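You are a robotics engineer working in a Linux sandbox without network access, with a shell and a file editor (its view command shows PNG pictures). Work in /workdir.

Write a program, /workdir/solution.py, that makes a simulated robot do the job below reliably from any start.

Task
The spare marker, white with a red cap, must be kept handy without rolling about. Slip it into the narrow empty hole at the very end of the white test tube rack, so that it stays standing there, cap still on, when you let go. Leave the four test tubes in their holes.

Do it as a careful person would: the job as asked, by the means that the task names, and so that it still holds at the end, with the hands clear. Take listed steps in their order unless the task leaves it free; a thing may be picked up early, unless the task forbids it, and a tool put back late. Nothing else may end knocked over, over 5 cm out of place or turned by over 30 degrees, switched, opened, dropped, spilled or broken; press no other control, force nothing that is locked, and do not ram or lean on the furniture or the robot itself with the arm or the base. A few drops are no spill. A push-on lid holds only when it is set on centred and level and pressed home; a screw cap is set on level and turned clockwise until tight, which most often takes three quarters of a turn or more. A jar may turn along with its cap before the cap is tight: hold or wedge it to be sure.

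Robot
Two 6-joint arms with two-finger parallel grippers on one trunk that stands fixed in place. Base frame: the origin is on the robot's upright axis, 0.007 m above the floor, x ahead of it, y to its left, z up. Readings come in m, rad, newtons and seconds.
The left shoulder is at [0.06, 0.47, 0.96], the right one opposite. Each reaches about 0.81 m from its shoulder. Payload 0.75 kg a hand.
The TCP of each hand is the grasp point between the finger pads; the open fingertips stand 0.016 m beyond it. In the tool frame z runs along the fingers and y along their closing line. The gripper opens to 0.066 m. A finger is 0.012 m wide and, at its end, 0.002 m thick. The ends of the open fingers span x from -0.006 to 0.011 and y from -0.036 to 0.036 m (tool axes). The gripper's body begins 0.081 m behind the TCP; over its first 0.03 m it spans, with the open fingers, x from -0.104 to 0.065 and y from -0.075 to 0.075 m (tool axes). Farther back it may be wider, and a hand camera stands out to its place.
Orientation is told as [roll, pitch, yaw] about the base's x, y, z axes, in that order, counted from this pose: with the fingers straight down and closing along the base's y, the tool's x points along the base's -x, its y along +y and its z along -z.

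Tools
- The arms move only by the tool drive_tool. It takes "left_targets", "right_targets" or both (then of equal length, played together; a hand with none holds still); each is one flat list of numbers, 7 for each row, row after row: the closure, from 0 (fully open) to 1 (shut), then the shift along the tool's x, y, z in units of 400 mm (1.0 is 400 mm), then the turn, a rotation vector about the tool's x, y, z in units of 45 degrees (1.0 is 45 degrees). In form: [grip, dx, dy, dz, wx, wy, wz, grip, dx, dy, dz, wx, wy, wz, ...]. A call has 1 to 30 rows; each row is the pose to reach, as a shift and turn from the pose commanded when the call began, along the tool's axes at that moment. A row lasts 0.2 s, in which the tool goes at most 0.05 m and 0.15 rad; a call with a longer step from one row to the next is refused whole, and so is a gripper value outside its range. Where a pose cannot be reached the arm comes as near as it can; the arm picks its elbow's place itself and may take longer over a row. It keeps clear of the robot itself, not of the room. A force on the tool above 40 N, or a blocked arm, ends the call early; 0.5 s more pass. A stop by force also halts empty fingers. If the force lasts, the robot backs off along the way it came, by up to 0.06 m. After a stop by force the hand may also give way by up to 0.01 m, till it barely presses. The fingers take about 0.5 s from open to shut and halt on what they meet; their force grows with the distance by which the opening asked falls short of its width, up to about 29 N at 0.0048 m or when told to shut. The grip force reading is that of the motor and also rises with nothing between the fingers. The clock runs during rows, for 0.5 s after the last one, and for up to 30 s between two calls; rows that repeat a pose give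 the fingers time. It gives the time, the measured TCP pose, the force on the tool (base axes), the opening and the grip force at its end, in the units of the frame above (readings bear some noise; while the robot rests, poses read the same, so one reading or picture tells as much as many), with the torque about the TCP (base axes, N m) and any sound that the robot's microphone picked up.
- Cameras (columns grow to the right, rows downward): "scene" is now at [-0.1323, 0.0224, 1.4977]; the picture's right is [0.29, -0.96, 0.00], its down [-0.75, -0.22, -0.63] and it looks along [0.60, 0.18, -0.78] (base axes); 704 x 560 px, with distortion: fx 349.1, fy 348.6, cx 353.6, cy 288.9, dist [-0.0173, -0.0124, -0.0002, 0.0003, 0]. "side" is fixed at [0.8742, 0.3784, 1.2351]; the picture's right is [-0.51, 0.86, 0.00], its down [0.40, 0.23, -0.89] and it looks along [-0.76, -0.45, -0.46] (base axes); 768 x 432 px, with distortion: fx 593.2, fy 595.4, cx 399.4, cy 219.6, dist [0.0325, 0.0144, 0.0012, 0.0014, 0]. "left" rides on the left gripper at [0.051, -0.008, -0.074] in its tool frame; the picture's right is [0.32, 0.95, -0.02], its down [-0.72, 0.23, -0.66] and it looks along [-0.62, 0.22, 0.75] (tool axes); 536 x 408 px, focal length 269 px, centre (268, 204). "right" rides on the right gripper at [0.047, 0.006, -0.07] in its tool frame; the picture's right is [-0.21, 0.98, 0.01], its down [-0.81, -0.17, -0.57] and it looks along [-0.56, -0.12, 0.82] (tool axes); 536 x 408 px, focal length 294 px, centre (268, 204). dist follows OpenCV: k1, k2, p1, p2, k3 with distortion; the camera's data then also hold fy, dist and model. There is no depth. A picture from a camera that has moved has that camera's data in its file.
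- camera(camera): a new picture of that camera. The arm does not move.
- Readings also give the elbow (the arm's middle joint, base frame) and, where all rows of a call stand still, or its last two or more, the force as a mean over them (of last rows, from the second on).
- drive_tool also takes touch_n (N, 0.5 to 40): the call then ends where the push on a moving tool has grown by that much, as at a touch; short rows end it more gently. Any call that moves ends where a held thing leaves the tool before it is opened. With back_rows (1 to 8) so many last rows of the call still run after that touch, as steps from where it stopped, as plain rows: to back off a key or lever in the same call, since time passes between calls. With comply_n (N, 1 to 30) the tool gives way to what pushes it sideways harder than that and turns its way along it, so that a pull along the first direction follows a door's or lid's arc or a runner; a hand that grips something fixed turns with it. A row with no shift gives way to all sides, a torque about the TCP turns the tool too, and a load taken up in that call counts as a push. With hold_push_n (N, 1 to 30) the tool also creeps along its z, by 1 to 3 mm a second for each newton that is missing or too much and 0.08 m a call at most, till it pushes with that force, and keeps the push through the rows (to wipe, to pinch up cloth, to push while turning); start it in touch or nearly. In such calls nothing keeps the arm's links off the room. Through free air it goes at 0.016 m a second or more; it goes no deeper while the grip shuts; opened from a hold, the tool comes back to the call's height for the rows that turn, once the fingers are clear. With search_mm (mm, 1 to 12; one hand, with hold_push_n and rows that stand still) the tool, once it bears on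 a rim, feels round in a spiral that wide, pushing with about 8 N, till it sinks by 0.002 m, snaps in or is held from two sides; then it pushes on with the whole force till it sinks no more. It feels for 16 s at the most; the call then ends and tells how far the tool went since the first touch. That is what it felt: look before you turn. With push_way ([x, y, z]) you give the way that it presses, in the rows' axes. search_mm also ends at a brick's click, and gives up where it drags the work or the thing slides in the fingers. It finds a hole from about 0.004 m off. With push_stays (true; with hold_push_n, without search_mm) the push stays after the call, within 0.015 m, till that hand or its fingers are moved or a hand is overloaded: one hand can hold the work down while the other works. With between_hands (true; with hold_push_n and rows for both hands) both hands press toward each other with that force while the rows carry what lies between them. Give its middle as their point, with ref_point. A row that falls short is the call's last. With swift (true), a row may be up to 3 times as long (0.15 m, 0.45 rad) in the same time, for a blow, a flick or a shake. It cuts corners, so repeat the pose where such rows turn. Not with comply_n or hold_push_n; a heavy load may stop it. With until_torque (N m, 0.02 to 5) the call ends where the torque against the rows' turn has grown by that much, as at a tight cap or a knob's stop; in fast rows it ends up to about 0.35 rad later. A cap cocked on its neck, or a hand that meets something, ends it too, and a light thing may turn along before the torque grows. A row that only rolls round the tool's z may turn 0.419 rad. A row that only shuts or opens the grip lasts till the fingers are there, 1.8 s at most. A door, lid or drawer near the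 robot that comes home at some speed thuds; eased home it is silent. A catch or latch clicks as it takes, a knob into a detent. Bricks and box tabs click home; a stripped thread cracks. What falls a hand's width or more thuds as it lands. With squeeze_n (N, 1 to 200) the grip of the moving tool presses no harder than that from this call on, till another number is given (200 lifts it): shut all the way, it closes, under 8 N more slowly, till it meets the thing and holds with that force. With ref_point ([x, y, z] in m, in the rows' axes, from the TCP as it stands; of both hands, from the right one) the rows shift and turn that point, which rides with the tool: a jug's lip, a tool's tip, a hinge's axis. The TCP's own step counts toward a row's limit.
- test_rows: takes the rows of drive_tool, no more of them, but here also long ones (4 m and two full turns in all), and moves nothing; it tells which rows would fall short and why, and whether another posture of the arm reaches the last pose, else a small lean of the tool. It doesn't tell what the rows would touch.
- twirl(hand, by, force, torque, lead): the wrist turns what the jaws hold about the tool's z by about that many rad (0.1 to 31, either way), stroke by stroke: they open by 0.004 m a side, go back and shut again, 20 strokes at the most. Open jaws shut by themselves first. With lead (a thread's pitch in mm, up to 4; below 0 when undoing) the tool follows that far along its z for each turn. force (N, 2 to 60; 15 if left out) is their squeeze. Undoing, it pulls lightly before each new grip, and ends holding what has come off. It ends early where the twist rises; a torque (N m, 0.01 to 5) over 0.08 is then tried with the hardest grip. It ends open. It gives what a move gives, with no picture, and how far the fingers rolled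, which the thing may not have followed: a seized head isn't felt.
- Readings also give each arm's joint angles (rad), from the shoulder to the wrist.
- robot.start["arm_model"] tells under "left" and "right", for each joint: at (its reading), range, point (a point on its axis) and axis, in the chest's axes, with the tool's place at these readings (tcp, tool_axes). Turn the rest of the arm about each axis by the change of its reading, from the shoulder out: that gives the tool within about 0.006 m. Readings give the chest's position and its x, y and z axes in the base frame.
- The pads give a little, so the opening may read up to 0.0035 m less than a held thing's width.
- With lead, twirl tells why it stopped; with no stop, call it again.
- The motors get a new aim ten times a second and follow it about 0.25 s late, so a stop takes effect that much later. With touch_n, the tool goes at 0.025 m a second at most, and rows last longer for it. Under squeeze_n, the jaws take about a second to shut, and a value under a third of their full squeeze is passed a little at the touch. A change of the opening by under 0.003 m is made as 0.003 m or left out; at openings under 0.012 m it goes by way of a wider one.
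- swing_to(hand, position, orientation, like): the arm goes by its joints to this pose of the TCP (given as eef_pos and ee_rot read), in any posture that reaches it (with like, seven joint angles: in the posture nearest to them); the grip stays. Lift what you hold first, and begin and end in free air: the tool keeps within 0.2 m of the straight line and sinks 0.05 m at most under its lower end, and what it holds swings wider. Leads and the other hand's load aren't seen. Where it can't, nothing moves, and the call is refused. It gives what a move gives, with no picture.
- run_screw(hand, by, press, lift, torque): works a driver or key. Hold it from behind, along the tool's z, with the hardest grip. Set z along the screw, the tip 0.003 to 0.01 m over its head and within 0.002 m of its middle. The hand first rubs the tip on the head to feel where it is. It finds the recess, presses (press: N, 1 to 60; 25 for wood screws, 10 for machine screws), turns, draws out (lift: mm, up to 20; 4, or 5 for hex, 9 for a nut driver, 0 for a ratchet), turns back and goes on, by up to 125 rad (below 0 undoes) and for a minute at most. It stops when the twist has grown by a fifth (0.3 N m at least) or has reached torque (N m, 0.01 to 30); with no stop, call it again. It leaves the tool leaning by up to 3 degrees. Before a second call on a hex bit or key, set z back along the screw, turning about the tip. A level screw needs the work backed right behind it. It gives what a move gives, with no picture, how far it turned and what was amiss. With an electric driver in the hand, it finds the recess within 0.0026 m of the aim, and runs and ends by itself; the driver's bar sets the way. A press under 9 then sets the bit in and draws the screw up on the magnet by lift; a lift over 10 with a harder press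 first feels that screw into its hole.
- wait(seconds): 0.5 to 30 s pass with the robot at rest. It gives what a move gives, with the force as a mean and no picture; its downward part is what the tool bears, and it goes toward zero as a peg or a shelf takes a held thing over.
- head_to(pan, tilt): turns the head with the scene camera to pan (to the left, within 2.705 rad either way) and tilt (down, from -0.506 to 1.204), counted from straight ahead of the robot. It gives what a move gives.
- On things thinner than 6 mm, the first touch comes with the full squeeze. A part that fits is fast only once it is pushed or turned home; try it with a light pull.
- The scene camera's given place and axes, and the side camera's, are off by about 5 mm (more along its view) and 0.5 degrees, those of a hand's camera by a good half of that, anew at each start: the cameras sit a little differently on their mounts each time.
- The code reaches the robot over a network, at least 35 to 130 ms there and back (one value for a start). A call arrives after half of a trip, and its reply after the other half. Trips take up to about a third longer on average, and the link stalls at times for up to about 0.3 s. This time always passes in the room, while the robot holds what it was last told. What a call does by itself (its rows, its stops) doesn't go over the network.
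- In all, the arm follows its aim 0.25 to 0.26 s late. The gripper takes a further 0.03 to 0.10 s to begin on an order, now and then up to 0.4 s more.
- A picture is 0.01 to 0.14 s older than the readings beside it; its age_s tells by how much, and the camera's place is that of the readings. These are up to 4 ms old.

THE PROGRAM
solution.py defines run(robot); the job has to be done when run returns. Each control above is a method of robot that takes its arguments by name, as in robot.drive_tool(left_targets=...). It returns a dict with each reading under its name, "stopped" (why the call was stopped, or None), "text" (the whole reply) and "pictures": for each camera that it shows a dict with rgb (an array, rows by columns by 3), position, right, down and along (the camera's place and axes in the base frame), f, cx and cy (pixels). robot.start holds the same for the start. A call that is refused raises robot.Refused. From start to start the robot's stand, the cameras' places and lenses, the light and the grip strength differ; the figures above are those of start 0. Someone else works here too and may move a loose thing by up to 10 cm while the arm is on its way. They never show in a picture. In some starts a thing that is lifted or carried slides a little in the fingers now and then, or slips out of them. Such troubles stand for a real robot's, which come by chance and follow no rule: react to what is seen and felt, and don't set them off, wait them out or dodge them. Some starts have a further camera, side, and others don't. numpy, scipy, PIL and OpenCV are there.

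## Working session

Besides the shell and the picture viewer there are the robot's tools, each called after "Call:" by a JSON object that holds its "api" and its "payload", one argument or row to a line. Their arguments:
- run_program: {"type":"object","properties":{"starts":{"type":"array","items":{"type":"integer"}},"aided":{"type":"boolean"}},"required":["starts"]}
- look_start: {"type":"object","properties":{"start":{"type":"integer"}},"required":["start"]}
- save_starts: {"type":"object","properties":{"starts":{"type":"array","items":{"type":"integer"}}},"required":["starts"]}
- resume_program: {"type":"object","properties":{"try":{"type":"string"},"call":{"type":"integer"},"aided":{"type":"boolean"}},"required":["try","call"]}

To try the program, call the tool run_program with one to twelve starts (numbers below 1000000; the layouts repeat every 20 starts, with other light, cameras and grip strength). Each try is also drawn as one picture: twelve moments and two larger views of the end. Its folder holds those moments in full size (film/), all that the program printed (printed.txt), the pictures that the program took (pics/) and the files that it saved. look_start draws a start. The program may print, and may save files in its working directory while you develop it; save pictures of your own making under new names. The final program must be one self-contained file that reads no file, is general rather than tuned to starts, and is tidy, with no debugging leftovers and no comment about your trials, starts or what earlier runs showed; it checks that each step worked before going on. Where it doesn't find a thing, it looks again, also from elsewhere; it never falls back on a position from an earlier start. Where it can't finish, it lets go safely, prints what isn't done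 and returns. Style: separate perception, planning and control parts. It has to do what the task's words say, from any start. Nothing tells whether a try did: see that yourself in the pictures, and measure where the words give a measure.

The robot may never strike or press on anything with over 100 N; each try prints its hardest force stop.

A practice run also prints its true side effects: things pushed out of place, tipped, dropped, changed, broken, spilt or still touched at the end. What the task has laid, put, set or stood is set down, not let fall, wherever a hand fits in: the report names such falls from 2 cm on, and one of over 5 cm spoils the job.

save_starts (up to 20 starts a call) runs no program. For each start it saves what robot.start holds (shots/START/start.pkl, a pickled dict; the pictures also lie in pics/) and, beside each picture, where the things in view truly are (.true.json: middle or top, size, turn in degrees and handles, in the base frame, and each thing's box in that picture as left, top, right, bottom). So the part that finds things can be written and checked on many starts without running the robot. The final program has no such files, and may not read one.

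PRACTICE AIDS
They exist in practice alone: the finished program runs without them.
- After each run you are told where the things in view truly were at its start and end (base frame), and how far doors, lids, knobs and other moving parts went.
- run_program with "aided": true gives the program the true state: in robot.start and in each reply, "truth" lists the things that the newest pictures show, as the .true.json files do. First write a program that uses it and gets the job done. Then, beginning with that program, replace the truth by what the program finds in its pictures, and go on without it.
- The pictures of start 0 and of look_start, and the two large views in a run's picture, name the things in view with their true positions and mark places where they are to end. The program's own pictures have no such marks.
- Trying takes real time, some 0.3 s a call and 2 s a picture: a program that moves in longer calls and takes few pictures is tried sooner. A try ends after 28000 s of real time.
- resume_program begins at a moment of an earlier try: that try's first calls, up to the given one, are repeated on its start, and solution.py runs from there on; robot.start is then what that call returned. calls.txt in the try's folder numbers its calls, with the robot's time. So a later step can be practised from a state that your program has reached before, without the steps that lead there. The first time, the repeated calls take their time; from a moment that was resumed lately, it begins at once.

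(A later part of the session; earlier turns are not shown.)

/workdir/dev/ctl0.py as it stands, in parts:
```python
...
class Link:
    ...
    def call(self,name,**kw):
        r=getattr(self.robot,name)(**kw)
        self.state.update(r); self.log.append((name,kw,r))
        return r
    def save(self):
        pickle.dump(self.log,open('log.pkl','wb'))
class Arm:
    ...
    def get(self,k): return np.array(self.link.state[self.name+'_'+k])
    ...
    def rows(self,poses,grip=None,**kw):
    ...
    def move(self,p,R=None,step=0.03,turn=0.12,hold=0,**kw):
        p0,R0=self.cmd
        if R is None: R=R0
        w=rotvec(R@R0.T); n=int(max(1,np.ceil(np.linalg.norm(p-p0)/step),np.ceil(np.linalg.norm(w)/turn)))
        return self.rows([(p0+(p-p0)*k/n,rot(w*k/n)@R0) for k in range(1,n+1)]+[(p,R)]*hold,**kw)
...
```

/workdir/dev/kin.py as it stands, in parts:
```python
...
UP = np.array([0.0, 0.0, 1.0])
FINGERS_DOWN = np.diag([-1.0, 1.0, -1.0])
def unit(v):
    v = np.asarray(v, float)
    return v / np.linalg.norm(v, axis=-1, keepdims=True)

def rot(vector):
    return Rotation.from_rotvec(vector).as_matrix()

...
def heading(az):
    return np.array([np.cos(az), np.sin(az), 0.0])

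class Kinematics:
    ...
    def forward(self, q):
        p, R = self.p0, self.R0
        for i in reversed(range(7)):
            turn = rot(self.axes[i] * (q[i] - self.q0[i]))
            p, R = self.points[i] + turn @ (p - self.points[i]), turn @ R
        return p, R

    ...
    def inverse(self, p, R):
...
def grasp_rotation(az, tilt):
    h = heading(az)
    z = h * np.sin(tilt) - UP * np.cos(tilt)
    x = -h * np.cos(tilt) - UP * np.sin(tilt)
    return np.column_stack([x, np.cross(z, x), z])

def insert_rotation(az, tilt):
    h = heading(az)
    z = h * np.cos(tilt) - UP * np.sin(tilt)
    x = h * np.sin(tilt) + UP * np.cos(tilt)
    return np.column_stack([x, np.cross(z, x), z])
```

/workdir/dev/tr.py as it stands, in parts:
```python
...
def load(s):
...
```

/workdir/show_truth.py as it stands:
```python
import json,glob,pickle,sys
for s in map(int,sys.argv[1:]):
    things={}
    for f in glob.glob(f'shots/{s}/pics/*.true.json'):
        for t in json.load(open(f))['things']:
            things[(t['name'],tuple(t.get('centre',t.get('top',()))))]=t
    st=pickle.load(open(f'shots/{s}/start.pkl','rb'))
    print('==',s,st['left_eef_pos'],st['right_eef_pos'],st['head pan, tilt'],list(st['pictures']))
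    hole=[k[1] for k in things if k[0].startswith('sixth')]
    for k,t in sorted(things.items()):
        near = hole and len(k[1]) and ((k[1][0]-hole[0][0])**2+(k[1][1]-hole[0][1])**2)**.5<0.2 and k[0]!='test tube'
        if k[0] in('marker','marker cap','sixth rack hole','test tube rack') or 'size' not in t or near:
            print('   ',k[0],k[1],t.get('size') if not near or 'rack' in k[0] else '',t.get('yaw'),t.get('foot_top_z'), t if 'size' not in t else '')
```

View /workdir/runs/002_start0/film.png

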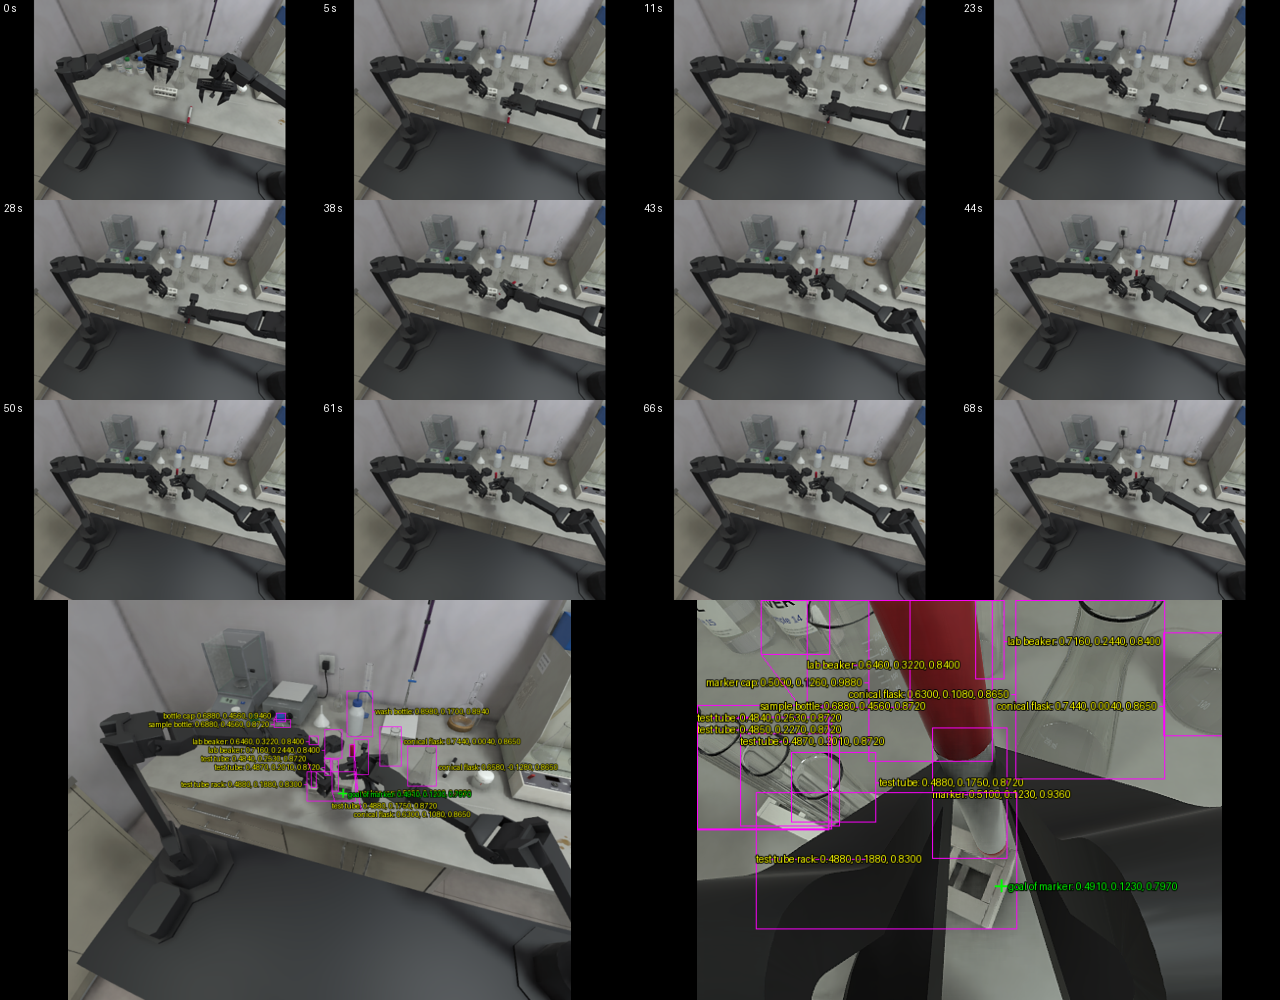

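```bash
cd /workdir/dev; cat > mont.py <<'E'
import sys
from PIL import Image
def mont(files,out='/workdir/tmp/a.png',cols=3,size=(536,408)):
    W=Image.new('RGB',(cols*size[0],-(-len(files)//cols)*size[1]))
    for i,f in enumerate(files):
        im=Image.open(f) if isinstance(f,str) else Image.fromarray(f)
        k=min(size[0]/im.width,size[1]/im.height)
        if k!=1: im=im.resize((int(im.width*k),int(im.height*k)),Image.BICUBIC)
        W.paste(im,((i%cols)*size[0],(i//cols)*size[1]))
    W.save(out)
if __name__=='__main__': mont(sys.argv[1:])
E
P=../runs/002_start0/pics; python3 mont.py $P/008_right.png $P/013_right.png $P/029_right.png $P/036_right.png $P/041_right.png $P/048_right.png $P/009_left.png $P/049_left.png $P/050_side.png
cat > jerr.py <<'E'
from kin import *; import pickle,sys
np.set_printoptions(precision=1,suppress=True,linewidth=200)
log=pickle.load(open(sys.argv[1]+'/log.pkl','rb')); h=sys.argv[2]
st=log[0][2]
K=Kinematics(st['arm_model'][h],np.array(st['chest position']),st['chest axes'])
def pose(r): return np.array(r[h+'_eef_pos']),Rotation.from_euler('xyz',r[h+'_ee_rot']).as_matrix()@FINGERS_DOWN
p,R=pose(st); qp=qcp=np.array(st[h+'_joint angles'])
for i,(n,kw,r) in enumerate(log):
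    if n!='drive_tool' or h+'_targets' not in kw: continue
    row=np.array(kw[h+'_targets'][-7:]); p=p+R@row[1:4]*0.4; R=R@rot(row[4:]*np.pi/4)
    q=np.array(r[h+'_joint angles']); near=lambda P:min(K.inverse(*P),key=lambda x:np.abs(x-q).sum())
    qc=near((p,R)); qm=near(pose(r))
    f=lambda v:' '.join(f'{x*1e3:5.0f}' for x in np.delete(v,2))
    print(i,'dcmd',f(qc-qcp),'| dq',f(qm-qp),'| err',f(qm-qc)); qp=qm; qcp=qc
E
python3 jerr.py ../runs/002_start0 right
```

```text
3 dcmd   101   239   265  -521  -656   344 | dq    99   227   259  -515  -653   342 | err    -2   -12    -6     6     3    -2
5 dcmd     2    12     5    -6    -3     2 | dq     2    11     3    -8    -1     3 | err    -3   -14    -8     3     4    -2
6 dcmd     0     1     3     2    -2    -1 | dq     0     3     3     0    -4     0 | err    -3   -12    -8     1     2    -1
9 dcmd     0    77    43   -39  -103    73 | dq     2    75    45   -41   -96    78 | err    -1   -14    -6    -2     9     5
10 dcmd    -1    -3     3     5    -6    -6 | dq     0     3     3     4    -6    -8 | err     1    -9    -5    -2     9     3
11 dcmd    -2    -5     0     0    -0     2 | dq    -1     0    -0     1    -6     2 | err     2    -3    -6    -2     3     3
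13 dcmd     0     7     2    -3    -8     6 | dq    -0    -0     6    -7   -10     9 | err     2   -10    -2    -5     0     6
14 dcmd     0     7     2    -3    -8     6 | dq    -0     3     2    -1    -8     4 | err     1   -14    -2    -2     0     4
15 dcmd     0     7     2    -4    -8     6 | dq     0     7     2    -3    -7     6 | err     1   -14    -2    -2     1     4
16 dcmd     0     7     2    -4    -7     6 | dq     0     8     1    -4    -7     5 | err     1   -13    -3    -2     1     3
17 dcmd     0     7     2    -4    -7     6 | dq     0     7     3    -4    -9     8 | err     1   -14    -1    -2    -0     5
18 dcmd     0     7     1    -4    -7     6 | dq    -0     7    -1    -3    -4     6 | err     1   -14    -3    -2     3     5
19 dcmd     0     7     1    -4    -7     6 | dq     1     9    -1    -6    -7     8 | err     2   -13    -5    -4     4     7
20 dcmd     0     8     1    -4    -7     6 | dq     1    -1     4    -6    -6     6 | err     3   -21    -2    -6     5     7
21 dcmd     0     8     1    -4    -7     6 | dq     1     1    -1     0     1     0 | err     4   -28    -4    -2    13     1
22 dcmd     0     8     1    -4    -7     6 | dq     1     1     0    -4    -1     2 | err     5   -35    -4    -3    18    -2
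23 dcmd     0     8     0    -4    -7     6 | dq     1     1     1    -5    -4     4 | err     5   -42    -3    -4    22    -4
24 dcmd     0     8     0    -4    -7     6 | dq     0     1    -2     0     1    -0 | err     6   -49    -5     0    29   -10
26 dcmd     0    -8    -0     4     7    -6 | dq     0     0     0     0     0     0 | err     6   -41    -5    -3    22    -4
27 dcmd     0    -8    -0     4     7    -6 | dq     0    -0     1    -3     1     1 | err     6   -34    -4   -10    16     2
28 dcmd     0     0     0     0     0     0 | dq     3     1    -1     1   -18     2 | err     9   -32    -5   -10    -1     5
30 dcmd     0   -89   -21    45    93   -74 | dq    -8   -31    -4    56    92   -77 | err     2    26    12     2    -2     1
32 dcmd   -89   -55  -322    99   292  -282 | dq   -88   -59  -307    96   285  -277 | err     3    21    26    -1    -9     7
33 dcmd    49   -62   261  -583  -568 -2148 | dq    46   -54   231  -587  -551 -2137 | err    -0    29    -3    -5     8    18
34 dcmd    16   -21    87  -195  -189  -716 | dq    15   -21    81  -176  -189  -736 | err    -1    29    -9    14     8    -3
36 dcmd   -91   365  -666   472    94  -574 | dq   -87   319  -629   452    81  -565 | err     3   -18    27    -6    -4     7
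37 dcmd    -3    19   -29     7     5    -8 | dq    -3    26   -47    25    13   -27 | err     2   -11     9    11     4   -12
38 dcmd     0    -8    20   -19    -9    20 | dq    -0     1     4   -23    -5    28 | err     2    -1    -6     8     8    -4
39 dcmd     1    -9    16     4    -4    -9 | dq     0     1    22    -5   -10     2 | err     2     9     0    -2     2     7
44 dcmd    -3     6   -12     9     2   -11 | dq    -3    -1     3     3    -2    -4 | err     1     1    15    -8    -2    13
45 dcmd    -3     6   -12     9     2   -11 | dq    -1    -1   -14     9     1   -12 | err     3    -6    14    -8    -4    12
46 dcmd    -3     7   -13     9     2   -11 | dq    -4     5   -17    13     3   -16 | err     3    -7    10    -3    -3     7
47 dcmd    -3     7   -13     9     3   -11 | dq    -2     8   -14     9     3   -10 | err     3    -6     9    -3    -2     8
48 dcmd    -3     7   -13     9     3   -11 | dq    -2     7   -17     9     8   -13 | err     4    -6     5    -4     3     6
49 dcmd     3    -7    13    -9    -3    11 | dq    -1     0     0    -6    -0    10 | err     1     2    -8    -0     6     4
50 dcmd     3    -7    13    -9    -3    11 | dq     0    -1    17   -13    -6    17 | err    -2     8    -4    -4     2    10
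51 dcmd     3    -7    13    -9    -2    11 | dq     3     1     9    -2    -0     3 | err    -2    15    -8     2     4     2
52 dcmd     3    -6    12    -9    -2    11 | dq     3    -0    14   -11    -4    14 | err    -2    22    -6    -0     3     4
53 dcmd     3    -6    12    -9    -2    11 | dq     3     2     6    -4     2     6 | err    -2    30   -12     5     6    -1
54 dcmd     2    11   -21     8     8   -10 | dq     2    -0     1    -2    -0     2 | err    -2    19    10    -5    -2    10
55 dcmd     2    11   -22     8     9   -10 | dq     2    -2   -17     7     7    -9 | err    -2     6    15    -7    -4    12
56 dcmd     2    12   -23     9     9   -10 | dq     2    -1   -18     8     8   -11 | err    -1    -7    20    -7    -5    11
57 dcmd     2    12   -24     9    10   -11 | dq     1    11   -32    11    13   -12 | err    -1    -8    12    -6    -2    10
58 dcmd     2    13   -25     9    10   -11 | dq     2    15   -28    10    11   -15 | err    -1    -7     9    -4    -1     7
59 dcmd    -2   -13    25    -9   -10    11 | dq     0     4     7    -3    -2     8 | err     1    11   -10     1     7     3
60 dcmd    -2   -12    24    -9   -10    11 | dq    -0    -2    33   -13   -16    15 | err     2    21     0    -2     1     8
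61 dcmd    -2   -12    23    -9    -9    10 | dq    -0     3    20    -8    -6     8 | err     4    35    -3    -1     4     5
62 dcmd    -2   -11    22    -8    -9    10 | dq    -1    -7    15    -8    -6    11 | err     5    40    -9    -1     6     6
63 dcmd    -2   -11    21    -8    -8    10 | dq    -3   -12    22    -7   -10    10 | err     4    39    -7    -0     5     5
64 dcmd     0    -1    -5     6     4    -7 | dq     0    -0    -4     1     1    -2 | err     4    39    -6    -5     2    10
65 dcmd     0    -1    -5     6     4    -7 | dq    -0    -6     3     8    -1   -10 | err     3    34     2    -3    -3     8
66 dcmd     0    -1    -5     6     4    -7 | dq     0    -1     2    -0     3    -1 | err     4    34     9   -10    -4    14
67 dcmd     0    -1    -5     6     4    -7 | dq    -0    -0    -6    11     8   -15 | err     3    34     8    -4    -1     6
68 dcmd     0    -1    -5     6     5    -7 | dq     0     0    -9    11     8   -11 | err     3    35     5     2     2     2
69 dcmd     0     1     5    -6    -5     7 | dq     0    -0     1    -5    -1     7 | err     4    34     1     2     6     2
70 dcmd     0     1     5    -6    -4     7 | dq    -1    -0     1    -5    -6     5 | err     3    33    -4     3     5    -0
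71 dcmd     0     1     5    -6    -4     7 | dq     0     1     8   -10    -7    12 | err     3    33    -1    -1     2     5
72 dcmd     0     1     5    -6    -4     7 | dq     0     1     3    -6    -1     8 | err     4    33    -3    -1     5     6
73 dcmd     0     1     5    -6    -4     7 | dq    -1     1     5    -3    -6     4 | err     3    32    -3     2     3     2
```

View /workdir/tmp/a.png

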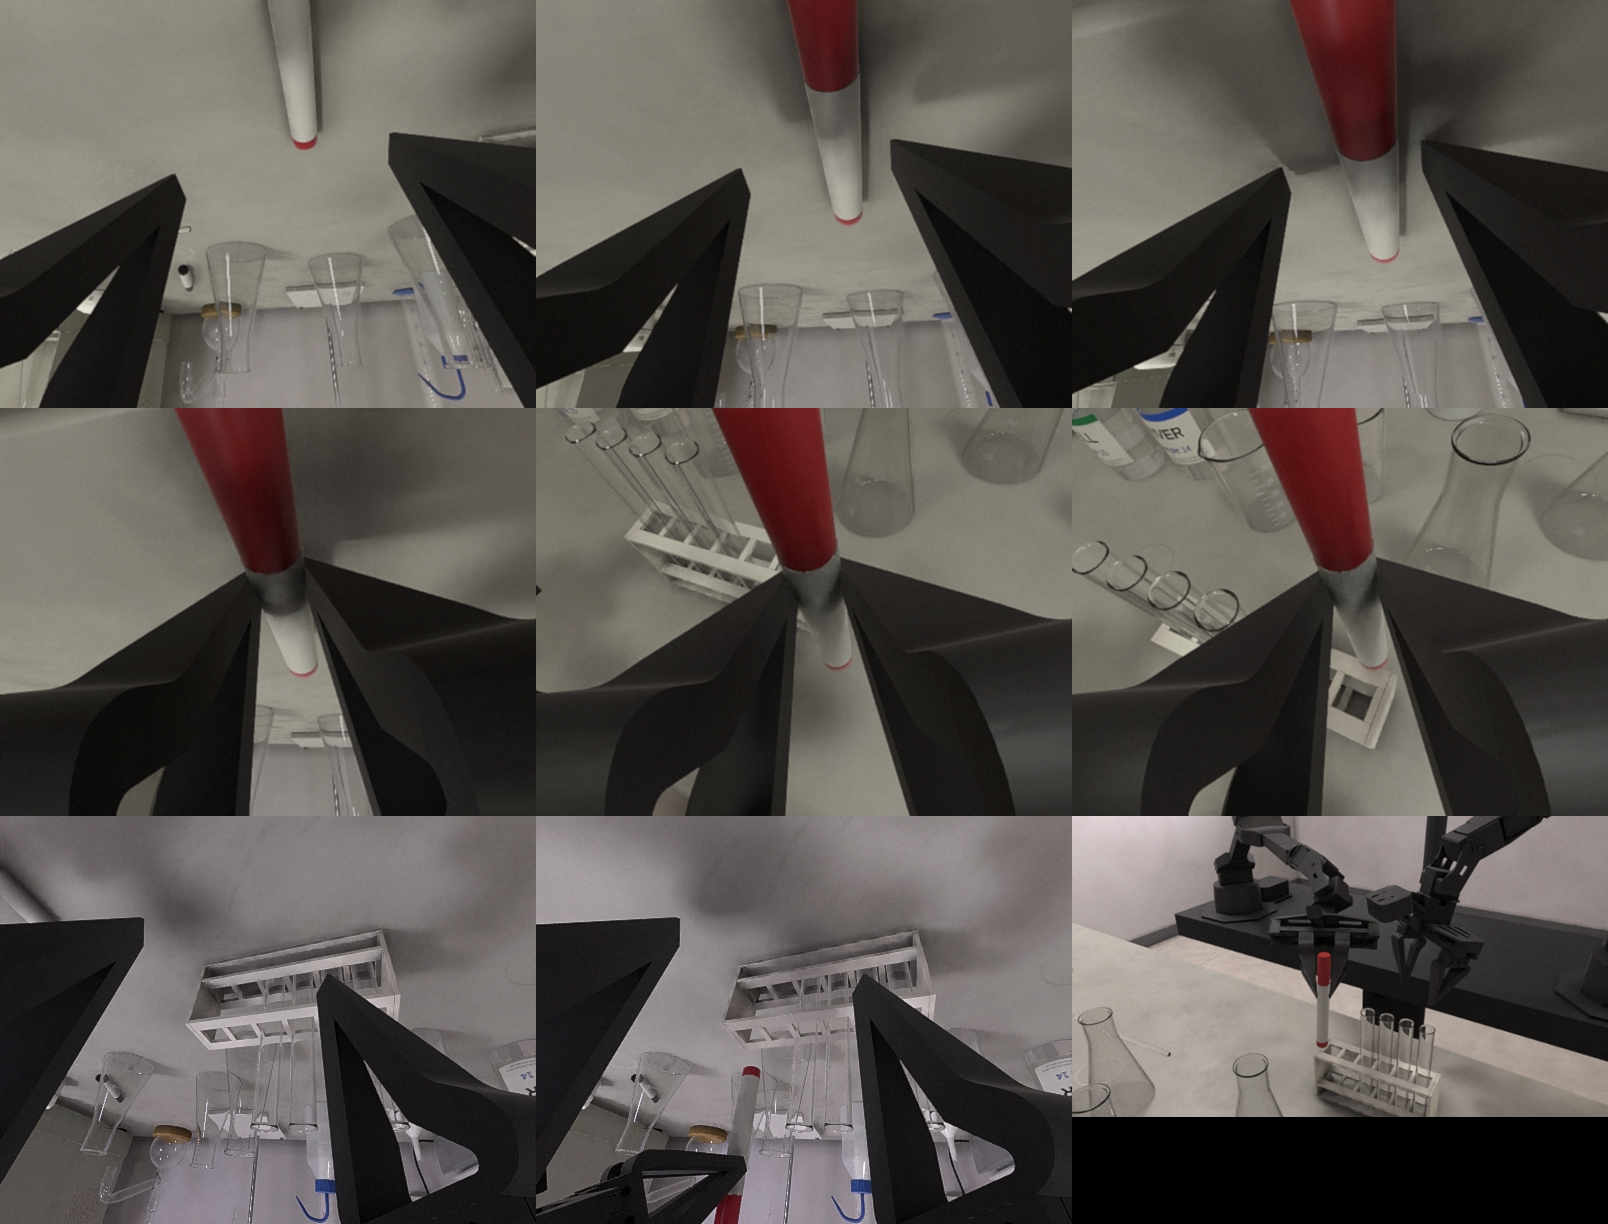

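```bash
cd /workdir/dev && cat > exp2.py <<'E'
def run(robot):
    L=Link(robot)
    try: go(robot,L)
    finally: L.save()
def view_pose(target,az,elev,dist,off=np.radians(25)):
    R=grasp_rotation(az,np.pi/2-elev-off)
    cam=target-heading(az)*dist*np.cos(elev)+UP*dist*np.sin(elev)
    return cam-R@np.array([0.05,0,-0.072]),R
def go(robot,L):
    T={}
    for t in robot.start['truth']:
        c=t.get('centre',t.get('top'))
        if t['name'] in('marker','marker cap') and c[0]>0.5: continue
        T[t['name']]=dict(t,c=np.array(c))
    A,B=Arm(L,'left'),Arm(L,'right')
    cap=T['marker cap']['c']; d=unit(T['marker']['c']-cap); g=cap+d*0.024
    hole=T['sixth rack hole']['c']; top=hole+UP*0.071
    B.move(np.array([0.3,-0.28,1.05]))
    tilt=np.radians(28)
    Rg=grasp_rotation(np.arctan2(d[1],d[0]),tilt)
    A.move(g*[1,1,0]+UP*1.05,Rg)
    A.move(g+UP*0.03,Rg,grip=0.3); L.call('camera',camera='left')
    for k in range(12):
        z=A.pose()[0][2]
        A.move(A.cmd[0]-UP*0.004)
        if k>1 and z-A.pose()[0][2]<0.001: break
    L.call('camera',camera='left')
    r=A.move(A.cmd[0],grip=1.0,hold=2)
    A.move(A.cmd[0]+UP*0.05,step=0.015); L.call('camera',camera='left')
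    A.move(A.cmd[0]+UP*0.12+[0,0.03,0])
    az=np.radians(T['test tube rack']['yaw']+90-10)
    Ri=insert_rotation(az,tilt); pi=hole+UP*0.20
    q0=A.get('joint angles'); q0=min(A.K.inverse(*A.cmd),key=lambda q:np.abs(q-q0).sum())
    q1=[q for q in A.K.inverse(pi-heading(az)*0.13,Ri) if q[5]>0][0]
    A.rows([A.K.forward(q0+(q1-q0)*k/30) for k in range(1,31)])
    L.call('camera',camera='left')
    B.move(*view_pose(top,np.radians(62),np.radians(38),0.28))
    L.call('camera',camera='right')
    A.move(pi-heading(az)*0.025+[0,-0.005,0],Ri)
    for c in robot.start['pictures']: L.call('camera',camera=c)
    A.report=lambda r:None
    for j,st in [(0,0.002),(3,0.005),(4,0.004),(5,0.004),(6,0.004),(1,-0.008)]:
        for s in [1]*5+[-1]*7+[1]*2:
            q=min(A.K.inverse(*A.cmd),key=lambda q:np.abs(q-q1).sum())
            p0,R0=A.K.forward(q); q[j]+=s*st; p1,R1=A.K.forward(q)
            A.move(A.cmd[0]+p1-p0,R1@R0.T@A.cmd[1])
            L.call('camera',camera='left')
        L.call('wait',seconds=2)
E
cat kin.py ctl0.py exp2.py > ../solution.py
```

```text
(no output)
```

Call:
{"api": "run_program", "payload": {
  "starts": [1],
  "aided": true
}}

```text
start 1: the program ran to its end; ended at 123 s after 200 calls; force stops 0; side effects: marker red is still touched; picture: runs/003_start1/film.png
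truly, at the start (base frame, m): marker middle [0.364, -0.003, 0.8], turned -89.0 degrees; sixth rack hole top [0.48, 0.139, 0.797], turned -89.0 degrees; test tube middle [0.476, 0.269, 0.872], turned -89.0 degrees; test tube middle [0.477, 0.243, 0.872], turned -89.0 degrees; test tube middle [0.478, 0.217, 0.872], turned -89.0 degrees; test tube middle [0.478, 0.191, 0.872], turned -89.0 degrees; marker cap middle [0.312, -0.004, 0.8], turned -89.0 degrees; test tube rack middle [0.478, 0.204, 0.83], turned -89.0 degrees; bottle cap middle [0.664, 0.48, 0.946], turned -66.0 degrees; stirring rod middle [0.541, -0.276, 0.796], turned -120.0 degrees; lab beaker middle [0.663, 0.224, 0.84], turned -76.0 degrees; conical flask middle [0.663, -0.134, 0.865], turned -104.0 degrees; bottle cap middle [0.622, 0.574, 0.946], turned -97.0 degrees; sample bottle middle [0.664, 0.48, 0.872], turned -66.0 degrees; sample bottle middle [0.622, 0.574, 0.872], turned -97.0 degrees; lab beaker middle [0.725, 0.393, 0.84], turned -64.0 degrees
truly, at the end (base frame, m): marker middle [0.475, 0.132, 0.983], turned 13.0 degrees; sixth rack hole top [0.48, 0.139, 0.797], turned -89.0 degrees; marker cap middle [0.47, 0.129, 1.035], turned 13.0 degrees; test tube middle [0.478, 0.191, 0.872], turned -89.0 degrees; test tube middle [0.478, 0.217, 0.872], turned -89.0 degrees; test tube middle [0.477, 0.243, 0.872], turned -89.0 degrees; test tube middle [0.476, 0.269, 0.872], turned -89.0 degrees; test tube rack middle [0.478, 0.204, 0.83], turned -89.0 degrees; lab beaker middle [0.663, 0.224, 0.84], turned -76.0 degrees; conical flask middle [0.689, 0.111, 0.865], turned -55.0 degrees; conical flask middle [0.663, -0.134, 0.865], turned -104.0 degrees; conical flask middle [0.728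, -0.007, 0.865], turned -25.0 degrees; stirring rod middle [0.541, -0.276, 0.796], turned -120.0 degrees; wash bottle middle [0.803, 0.238, 0.903], turned 167.0 degrees; bottle cap middle [0.664, 0.48, 0.946], turned -66.0 degrees; lab beaker middle [0.725, 0.393, 0.84], turned -64.0 degrees
truly, parts that move: right glassware cupboard door turns from 0 (shut) to 108 (open) degrees: 0 at the start, 0 to 0 on the way, 0 at the end; left glassware cupboard door turns from 0 (shut) to 108 (open) degrees: 0 at the start, 0 to 0 on the way, 0 at the end
right t 2.0 p [ 0.3018 -0.2768  1.0479] err mm [ 1.8  3.2 -2.1] deg [-0.1  0.3  0.1] F [11.3  9.7  5. ] w 0.066 0.0 None []
left t 4.8 p [ 0.3362 -0.0011  1.0501] err mm [0.2 2.4 0.1] deg [ 0.4 -0.2 -0.2] F [-8.4 21.1 -7.9] w 0.066 0.1 None []
left t 7.0 p [ 0.3387 -0.0033  0.8347] err mm [2.7 0.2 4.7] deg [-0.1 -0.7  0. ] F [ 1.5 -2.3  5.3] w 0.0461 0.0 None []
left t 8.0 p [ 0.3388 -0.0027  0.8299] err mm [2.8 0.8 3.9] deg [ 0.1 -0.6  0. ] F [-0.5  2.7  5. ] w 0.0461 0.1 None []
left t 8.8 p [ 0.3388 -0.0033  0.8266] err mm [2.8 0.2 4.6] deg [-0.1 -0.7  0.2] F [ 0.8 -2.5  5.6] w 0.0461 0.0 None []
left t 9.6 p [ 0.3389 -0.003   0.8218] err mm [2.9 0.5 3.8] deg [ 0.1 -0.6  0.2] F [-0.2  0.6  5.3] w 0.0461 0.1 None []
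left t 10.4 p [ 0.3387 -0.0035  0.8181] err mm [2.7 0.  4.1] deg [ 0.  -0.6  0.1] F [-0.4 -0.4  4.8] w 0.0461 0.2 None []
left t 11.2 p [ 0.3389 -0.0036  0.8151] err mm [ 2.9 -0.1  5.1] deg [-0.1 -0.7  0.1] F [ 0.5 -2.1  6.4] w 0.0461 0.1 None []
left t 12.0 p [ 0.3389 -0.0037  0.8111] err mm [ 2.9 -0.2  5.1] deg [-0.1 -0.7  0.1] F [ 2.1 -2.3  5.3] w 0.0461 0.1 None []
left t 12.8 p [ 0.3393 -0.0037  0.809 ] err mm [ 3.3 -0.2  7. ] deg [-0.1 -0.7  0.1] F [ 0.  -2.3  6.5] w 0.0458 0.0 None []
left t 13.6 p [ 0.3393 -0.0041  0.8089] err mm [ 3.3 -0.6 10.9] deg [-0.1 -1.   0. ] F [-5.1  9.6 11.4] w 0.0451 0.0 None []
left t 15.1 p [ 0.3384 -0.0069  0.8077] err mm [ 2.4 -3.4  9.7] deg [-0.8 -1.  -0.2] F [-1.9  1.6  8.2] w 0.0137 33.0 None []
left t 16.5 p [0.3356 0.0033 0.8249] err mm [ -0.4   6.8 -23.1] deg [ 2.6  0.3 -0.1] F [ 0.3 -0.2 -9.9] w 0.0137 32.9 None []
left t 18.2 p [0.337  0.0271 0.9468] err mm [  1.    0.6 -21.2] deg [ 2.5  0.3 -0.1] F [ 1.2 -1.6 -8.2] w 0.0137 33.6 None []
left t 24.8 p [0.3518 0.1578 0.9898] err mm [ 0.2 -1.5 -7.2] deg [0.9 0.3 0.4] F [  4.2 -14.1  -4.7] w 0.0137 33.3 None []
right t 27.7 p [0.4116 0.0071 1.0027] err mm [-1.1 -5.3  3.8] deg [-0.3  0.2 -0.5] F [-13.8 -19.6  -5.2] w 0.066 0.1 None []
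left t 29.3 p [0.4519 0.1439 0.9972] err mm [-3.4  6.   0.2] deg [ 0.2 -0.3  0.3] F [-9.5 10.4  0.6] w 0.0137 32.8 None []
```

Call:
{"api": "save_starts", "payload": {
  "starts": [20,41,62,1003,50004]
}}

```text
shots/20: start.pkl, pics/000_scene.true.json, pics/000_right.true.json, pics/000_left.true.json, pics/000_side.true.json
shots/41: start.pkl, pics/000_scene.true.json, pics/000_right.true.json, pics/000_left.true.json, pics/000_side.true.json
shots/62: start.pkl, pics/000_scene.true.json, pics/000_right.true.json, pics/000_left.true.json, pics/000_side.true.json
shots/1003: start.pkl, pics/000_scene.true.json, pics/000_right.true.json, pics/000_left.true.json, pics/000_side.true.json
shots/50004: start.pkl, pics/000_scene.true.json, pics/000_right.true.json, pics/000_left.true.json, pics/000_side.true.json
```

```bash
cd /workdir; python3 show_truth.py 20 41 62 1003 50004 | grep -v "flask\|beaker"; cd dev; cat > jerr2.py <<'E'
from kin import *; import pickle,sys,cv2
log=pickle.load(open(sys.argv[1]+'/log.pkl','rb')); h='left'
st=log[0][2]
K=Kinematics(st['arm_model'][h],np.array(st['chest position']),st['chest axes'])
def pose(r): return np.array(r[h+'_eef_pos']),Rotation.from_euler('xyz',r[h+'_ee_rot']).as_matrix()@FINGERS_DOWN
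p,R=pose(st); rec=[]
for i,(n,kw,r) in enumerate(log):
    if n=='wait': rec.append((rec[-1][0],np.array(r[h+'_joint angles']),None,None))
    if n!='drive_tool' or h+'_targets' not in kw: continue
    row=np.array(kw[h+'_targets'][-7:]); p=p+R@row[1:4]*0.4; R=R@rot(row[4:]*np.pi/4)
    q=np.array(r[h+'_joint angles']); qc=min(K.inverse(p,R),key=lambda x:np.abs(x-q).sum())
    m=None
    if log[i+1][0]=='camera':
        m=[t['centre'] for t in log[i+1][2]['truth'] if t['name']=='marker cap']
        pm,Rm=pose(r); m=(Rm.T@(np.array(m[0])-pm)) if m else None
    rec.append((qc,q,m,i))
rec=rec[-90:]
for b,j in enumerate([0,3,4,5,6,1]):
    s=rec[b*15:b*15+15]; q0=s[0][0][j]
    print('joint',j); print(' cmd ',' '.join(f'{(x[0][j]-q0)*1e3:4.0f}' for x in s)); print(' q   ',' '.join(f'{(x[1][j]-q0)*1e3:4.0f}' for x in s))
    for k in (0,1,3,4,5,6):
        e=[(x[1][k]-x[0][k])*1e3 for x in s]
        if np.ptp(e)>2.5 or k==j: print(f' e{k}  ',' '.join(f'{v:4.0f}' for v in e))
    for k in range(3): print(f' m{k}  ',' '.join(f'{x[2][k]*1e3:4.1f}' if x[2] is not None else '   -' for x in s))
E
python3 jerr2.py ../runs/003_start1; P=../runs/003_start1/pics; ls $P/*.png | head -14 | tail -10 | tr '\n' ' '; python3 mont.py $(ls $P/*.png | head -13 | tail -9)
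```

```text
== 20 [0.3116, 0.1693, 1.0651] [0.3446, -0.079, 0.9803] [-0.099, 0.798] ['scene', 'right', 'left', 'side']
    marker (0.376, -0.014, 0.8)  -91.0 [0.79, 0.81] 
    marker cap (0.324, -0.013, 0.8) [0.016, 0.016, 0.039] -91.0 [0.79, 0.81] 
    sixth rack hole (0.491, 0.123, 0.797) [0.021, 0.021] -87.0 None 
    test tube rack (0.488, 0.188, 0.83) [0.168, 0.044, 0.075] -87.0 [0.793, 0.868] 
== 41 [0.3348, 0.2518, 1.114] [0.2833, -0.0625, 1.0624] [-0.007, 0.897] ['scene', 'right', 'left', 'side']
    marker (0.364, -0.003, 0.8)  -89.0 [0.79, 0.811] 
    marker cap (0.312, -0.004, 0.8) [0.016, 0.016, 0.039] -89.0 [0.79, 0.81] 
    sixth rack hole (0.48, 0.139, 0.797) [0.021, 0.021] -89.0 None 
    test tube rack (0.478, 0.204, 0.83) [0.168, 0.044, 0.075] -89.0 [0.793, 0.868] 
== 62 [0.3587, 0.2145, 1.0131] [0.2724, -0.1001, 1.0598] [-0.162, 0.867] ['scene', 'right', 'left', 'side']
    marker (0.345, -0.052, 0.806)  -83.0 [0.796, 0.817] 
    marker cap (0.293, -0.058, 0.806) [0.016, 0.016, 0.039] -83.0 [0.796, 0.816] 
    sixth rack hole (0.428, 0.098, 0.803) [0.021, 0.021] -91.0 None 
    test tube rack (0.43, 0.162, 0.836) [0.168, 0.044, 0.075] -91.0 [0.799, 0.874] 
== 1003 [0.3113, 0.1698, 1.061] [0.3307, -0.1271, 0.9939] [-0.07, 0.929] ['scene', 'right', 'left', 'side']
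    dial (0.677, -0.359, 0.852) None None None {'name': 'dial', 'centre': [0.677, -0.359, 0.852], 'moves': 'turns', 'axis': [0.0, 0.0, -1.0], 'pivot': [0.677, -0.359, 0.843], 'now': 0.0, 'shut_open': [0.0, 355.0]}
    marker (0.343, -0.03, 0.811) [0.016, 0.016, 0.125] -88.0 [0.801, 0.822] 
    marker cap (0.291, -0.031, 0.811) [0.016, 0.016, 0.039] -88.0 [0.801, 0.821] 
    sixth rack hole (0.483, 0.113, 0.808) [0.021, 0.021] -79.0 None 
    test tube rack (0.471, 0.177, 0.841) [0.168, 0.044, 0.075] -79.0 [0.804, 0.879] 
== 50004 [0.3477, 0.2327, 1.0834] [0.2824, -0.0653, 1.0489] [-0.194, 0.815] ['scene', 'right', 'left', 'side']
    marker (0.374, 0.0, 0.817)  -87.0 [0.807, 0.828] 
    marker cap (0.322, -0.002, 0.817) [0.016, 0.016, 0.039] -87.0 [0.807, 0.827] 
    sixth rack hole (0.485, 0.152, 0.814) [0.021, 0.021] -101.0 None 
    test tube rack (0.498, 0.215, 0.847) [0.168, 0.044, 0.075] -101.0 [0.81, 0.885] 
joint 0
 cmd     0    2    4    6    8    6    4    2    0   -2   -4   -6   -4   -2   -2
 q      -3   -1    1    3    4    6    4    4    3    1   -3   -4   -4   -4   -4
 e0     -3   -3   -3   -3   -4    0    0    2    3    3    1    2    0   -2   -2
 e1    -13  -11  -11  -11   -8   -8   -8   -8   -8   -8   -8   -8   -6   -6   -6
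 e3     14   13   13   13   11    9    9    9    9    9    7    7    7    6    6
 e4     -6   -3  -10  -10  -10  -10  -10  -10  -12    1    1    1    1    1    1
 e5      5    5    3    3    3    3    3    3    1    1    1    1    1    1    1
 e6      5    2    7    7    7    7    7    7    7    2    0    0    0    0    0
 m0   45.6 45.6 45.9 46.0 45.6 45.7 45.7 45.7 45.4 45.6 45.2 45.6 45.6 45.7    -
 m1    6.8  6.7  6.3  6.5  6.9  6.1  5.8  5.8  6.6  6.6  6.3  6.1  6.0  5.9    -
 m2   -6.6 -6.4 -6.0 -6.2 -6.6 -6.4 -6.0 -6.0 -6.8 -6.3 -5.9 -5.9 -6.0 -6.2    -
joint 3
 cmd     0    5   10   15   20   15   10    5   -0   -5  -10  -15  -10   -5   -5
 q       1    4    8   15   23   23   18   15   11    4    1    1   -1   -1   -1
 e0     -2   -1    1    1    1    3    3    5    5    5    5    5    5    5    5
 e3      1   -1   -2   -0    3    8    8   10   11    9   11   16    9    4    4
 e4     -3   -5   -6   -3   -8   -3    2    6   -6    1    4  -10    2   -1   -1
 e5      1    3    8    8    5    6    8   10    5    5    5    5    5    5    5
 e6      3    7    8    5    8    5    0   -2    5   -2   -4   10    0    0    0
 m0   45.2 45.5 45.1 45.1 45.3 45.1 45.1 45.7 45.4 45.7 45.6 45.0 45.4 45.0    -
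 m1    6.5  6.6  6.5  5.6  6.4  6.6  6.3  6.3  6.4  6.7  6.1  6.7  6.6  6.4    -
 m2   -6.0 -5.8 -6.4 -6.4 -6.5 -5.7 -6.4 -6.8 -6.2 -6.9 -6.1 -6.0 -6.3 -6.1    -
joint 4
 cmd     0    4    8   12   16   12    8    4    0   -4   -8  -12   -8   -4   -4
 q      -5    2    5    7    7    7    7    4    4   -7   -7   -7   -7   -7   -7
 e4     -5   -2   -3   -5   -9   -5   -1   -0    4   -3    1    5    1   -3   -3
 e5      6    6    6    5    5    5    5    8    8    8    6    6    6    6    6
 m0   45.0 44.9 45.3 45.3 45.3 45.3 45.3 44.9 44.9 44.8 45.3 45.3 45.2 45.2    -
 m1    5.5  6.1  6.4  6.9  6.8  6.8  6.8  6.7  6.8  5.9  5.8  5.8  6.0  6.1    -
 m2   -6.3 -6.2 -6.3 -6.3 -6.3 -6.3 -6.3 -6.0 -6.1 -6.3 -5.7 -5.7 -5.8 -5.7    -
joint 5
 cmd     0    4    8   12   16   12    8    4    0   -4   -8  -12   -8   -4   -4
 q       1    2   13   13   13   13   13   11    8    8    4    4    4    2    2
 e4     -6    1   -1   -1   -1   -5   -5   -3   -3   -3   -1   -1   -1   -1   -1
 e5      1   -2    5    1   -3    1    5    7    8   12   12   16   12    6    6
 e6      0    0    0    0    0    3    3    3    2    2    0    0    0    0    0
 m0   45.1 45.8 45.0 44.9 46.0 45.9 45.9 45.0 45.2 45.2 45.9 45.9 45.9 46.1    -
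 m1    6.2  6.0  6.9  6.0  6.1  6.2  6.2  6.1  6.5  6.5  5.9  5.9  5.9  6.6    -
 m2   -5.9 -6.2 -6.7 -6.7 -6.5 -6.6 -6.6 -6.2 -6.0 -6.0 -6.1 -6.1 -6.1 -6.0    -
joint 6
 cmd     0    4    8   12   16   12    8    4    0   -4   -8  -12   -8   -4   -4
 q       3    3    6   18   18   17   17    3    6    6   -4   -8   -8   -1   -1
 e4     -5   -1   -1   -6   -5   -3   -3    1   -1   -6   -3   -1   -1   -8   -8
 e5      6    6    6    6    6    6    6    3    3    6    6    3    3    3    3
 e6      3   -1   -2    6    2    5    9   -1    6   10    4    4    0    3    3
 m0   45.5 45.6 45.9 45.2 45.2 45.5 45.5 45.0 44.9 45.0 45.0 45.3 45.3 45.9    -
 m1    6.5  6.7  6.8  6.1  6.1  6.1  6.1  6.4  6.3  6.2  7.1  6.7  6.6  6.3    -
 m2   -5.8 -6.5 -5.6 -5.7 -5.8 -5.9 -5.9 -6.5 -6.7 -5.7 -6.6 -6.7 -6.7 -6.0    -
joint 1
 cmd     0   -8  -16  -24  -32  -24  -16   -8    0    8   16   24   16    8    8
 q       4    4    4    4   -5   -7   -5   -5   -5   -0    9   18   18   18   18
 e1      4   12   20   28   27   17   11    3   -5   -8   -7   -6    2   10   10
 e4     -8   -3  -10  -10   -1   -5   -3    2   -5   -8    2    1    6    2    2
 e5      3    3    3    3    3    6    6    6    6    6    6    5    6    6    6
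 e6      7   -2    3   10    3    7    3   -4    5    5   -5   -4   -9   -4   -4
 m0   46.0 45.6 45.6 45.6 45.3 44.6 45.1 45.5 45.9 45.8 45.1 45.6 45.6 45.8    -
 m1    6.3  6.5  6.3  6.6  6.6  6.7  6.8  5.8  6.7  6.1  6.4  6.8  6.7  6.6    -
 m2   -6.0 -5.8 -6.1 -6.1 -6.6 -5.9 -6.0 -6.4 -6.6 -5.8 -6.2 -6.2 -6.2 -6.3    -
../runs/003_start1/pics/005_left.png ../runs/003_start1/pics/015_left.png ../runs/003_start1/pics/018_left.png ../runs/003_start1/pics/023_left.png ../runs/003_start1/pics/025_right.png ../runs/003_start1/pics/027_scene.png ../runs/003_start1/pics/028_right.png ../runs/003_start1/pics/029_left.png ../runs/003_start1/pics/030_side.png ../runs/003_start1/pics/032_left.png 
```

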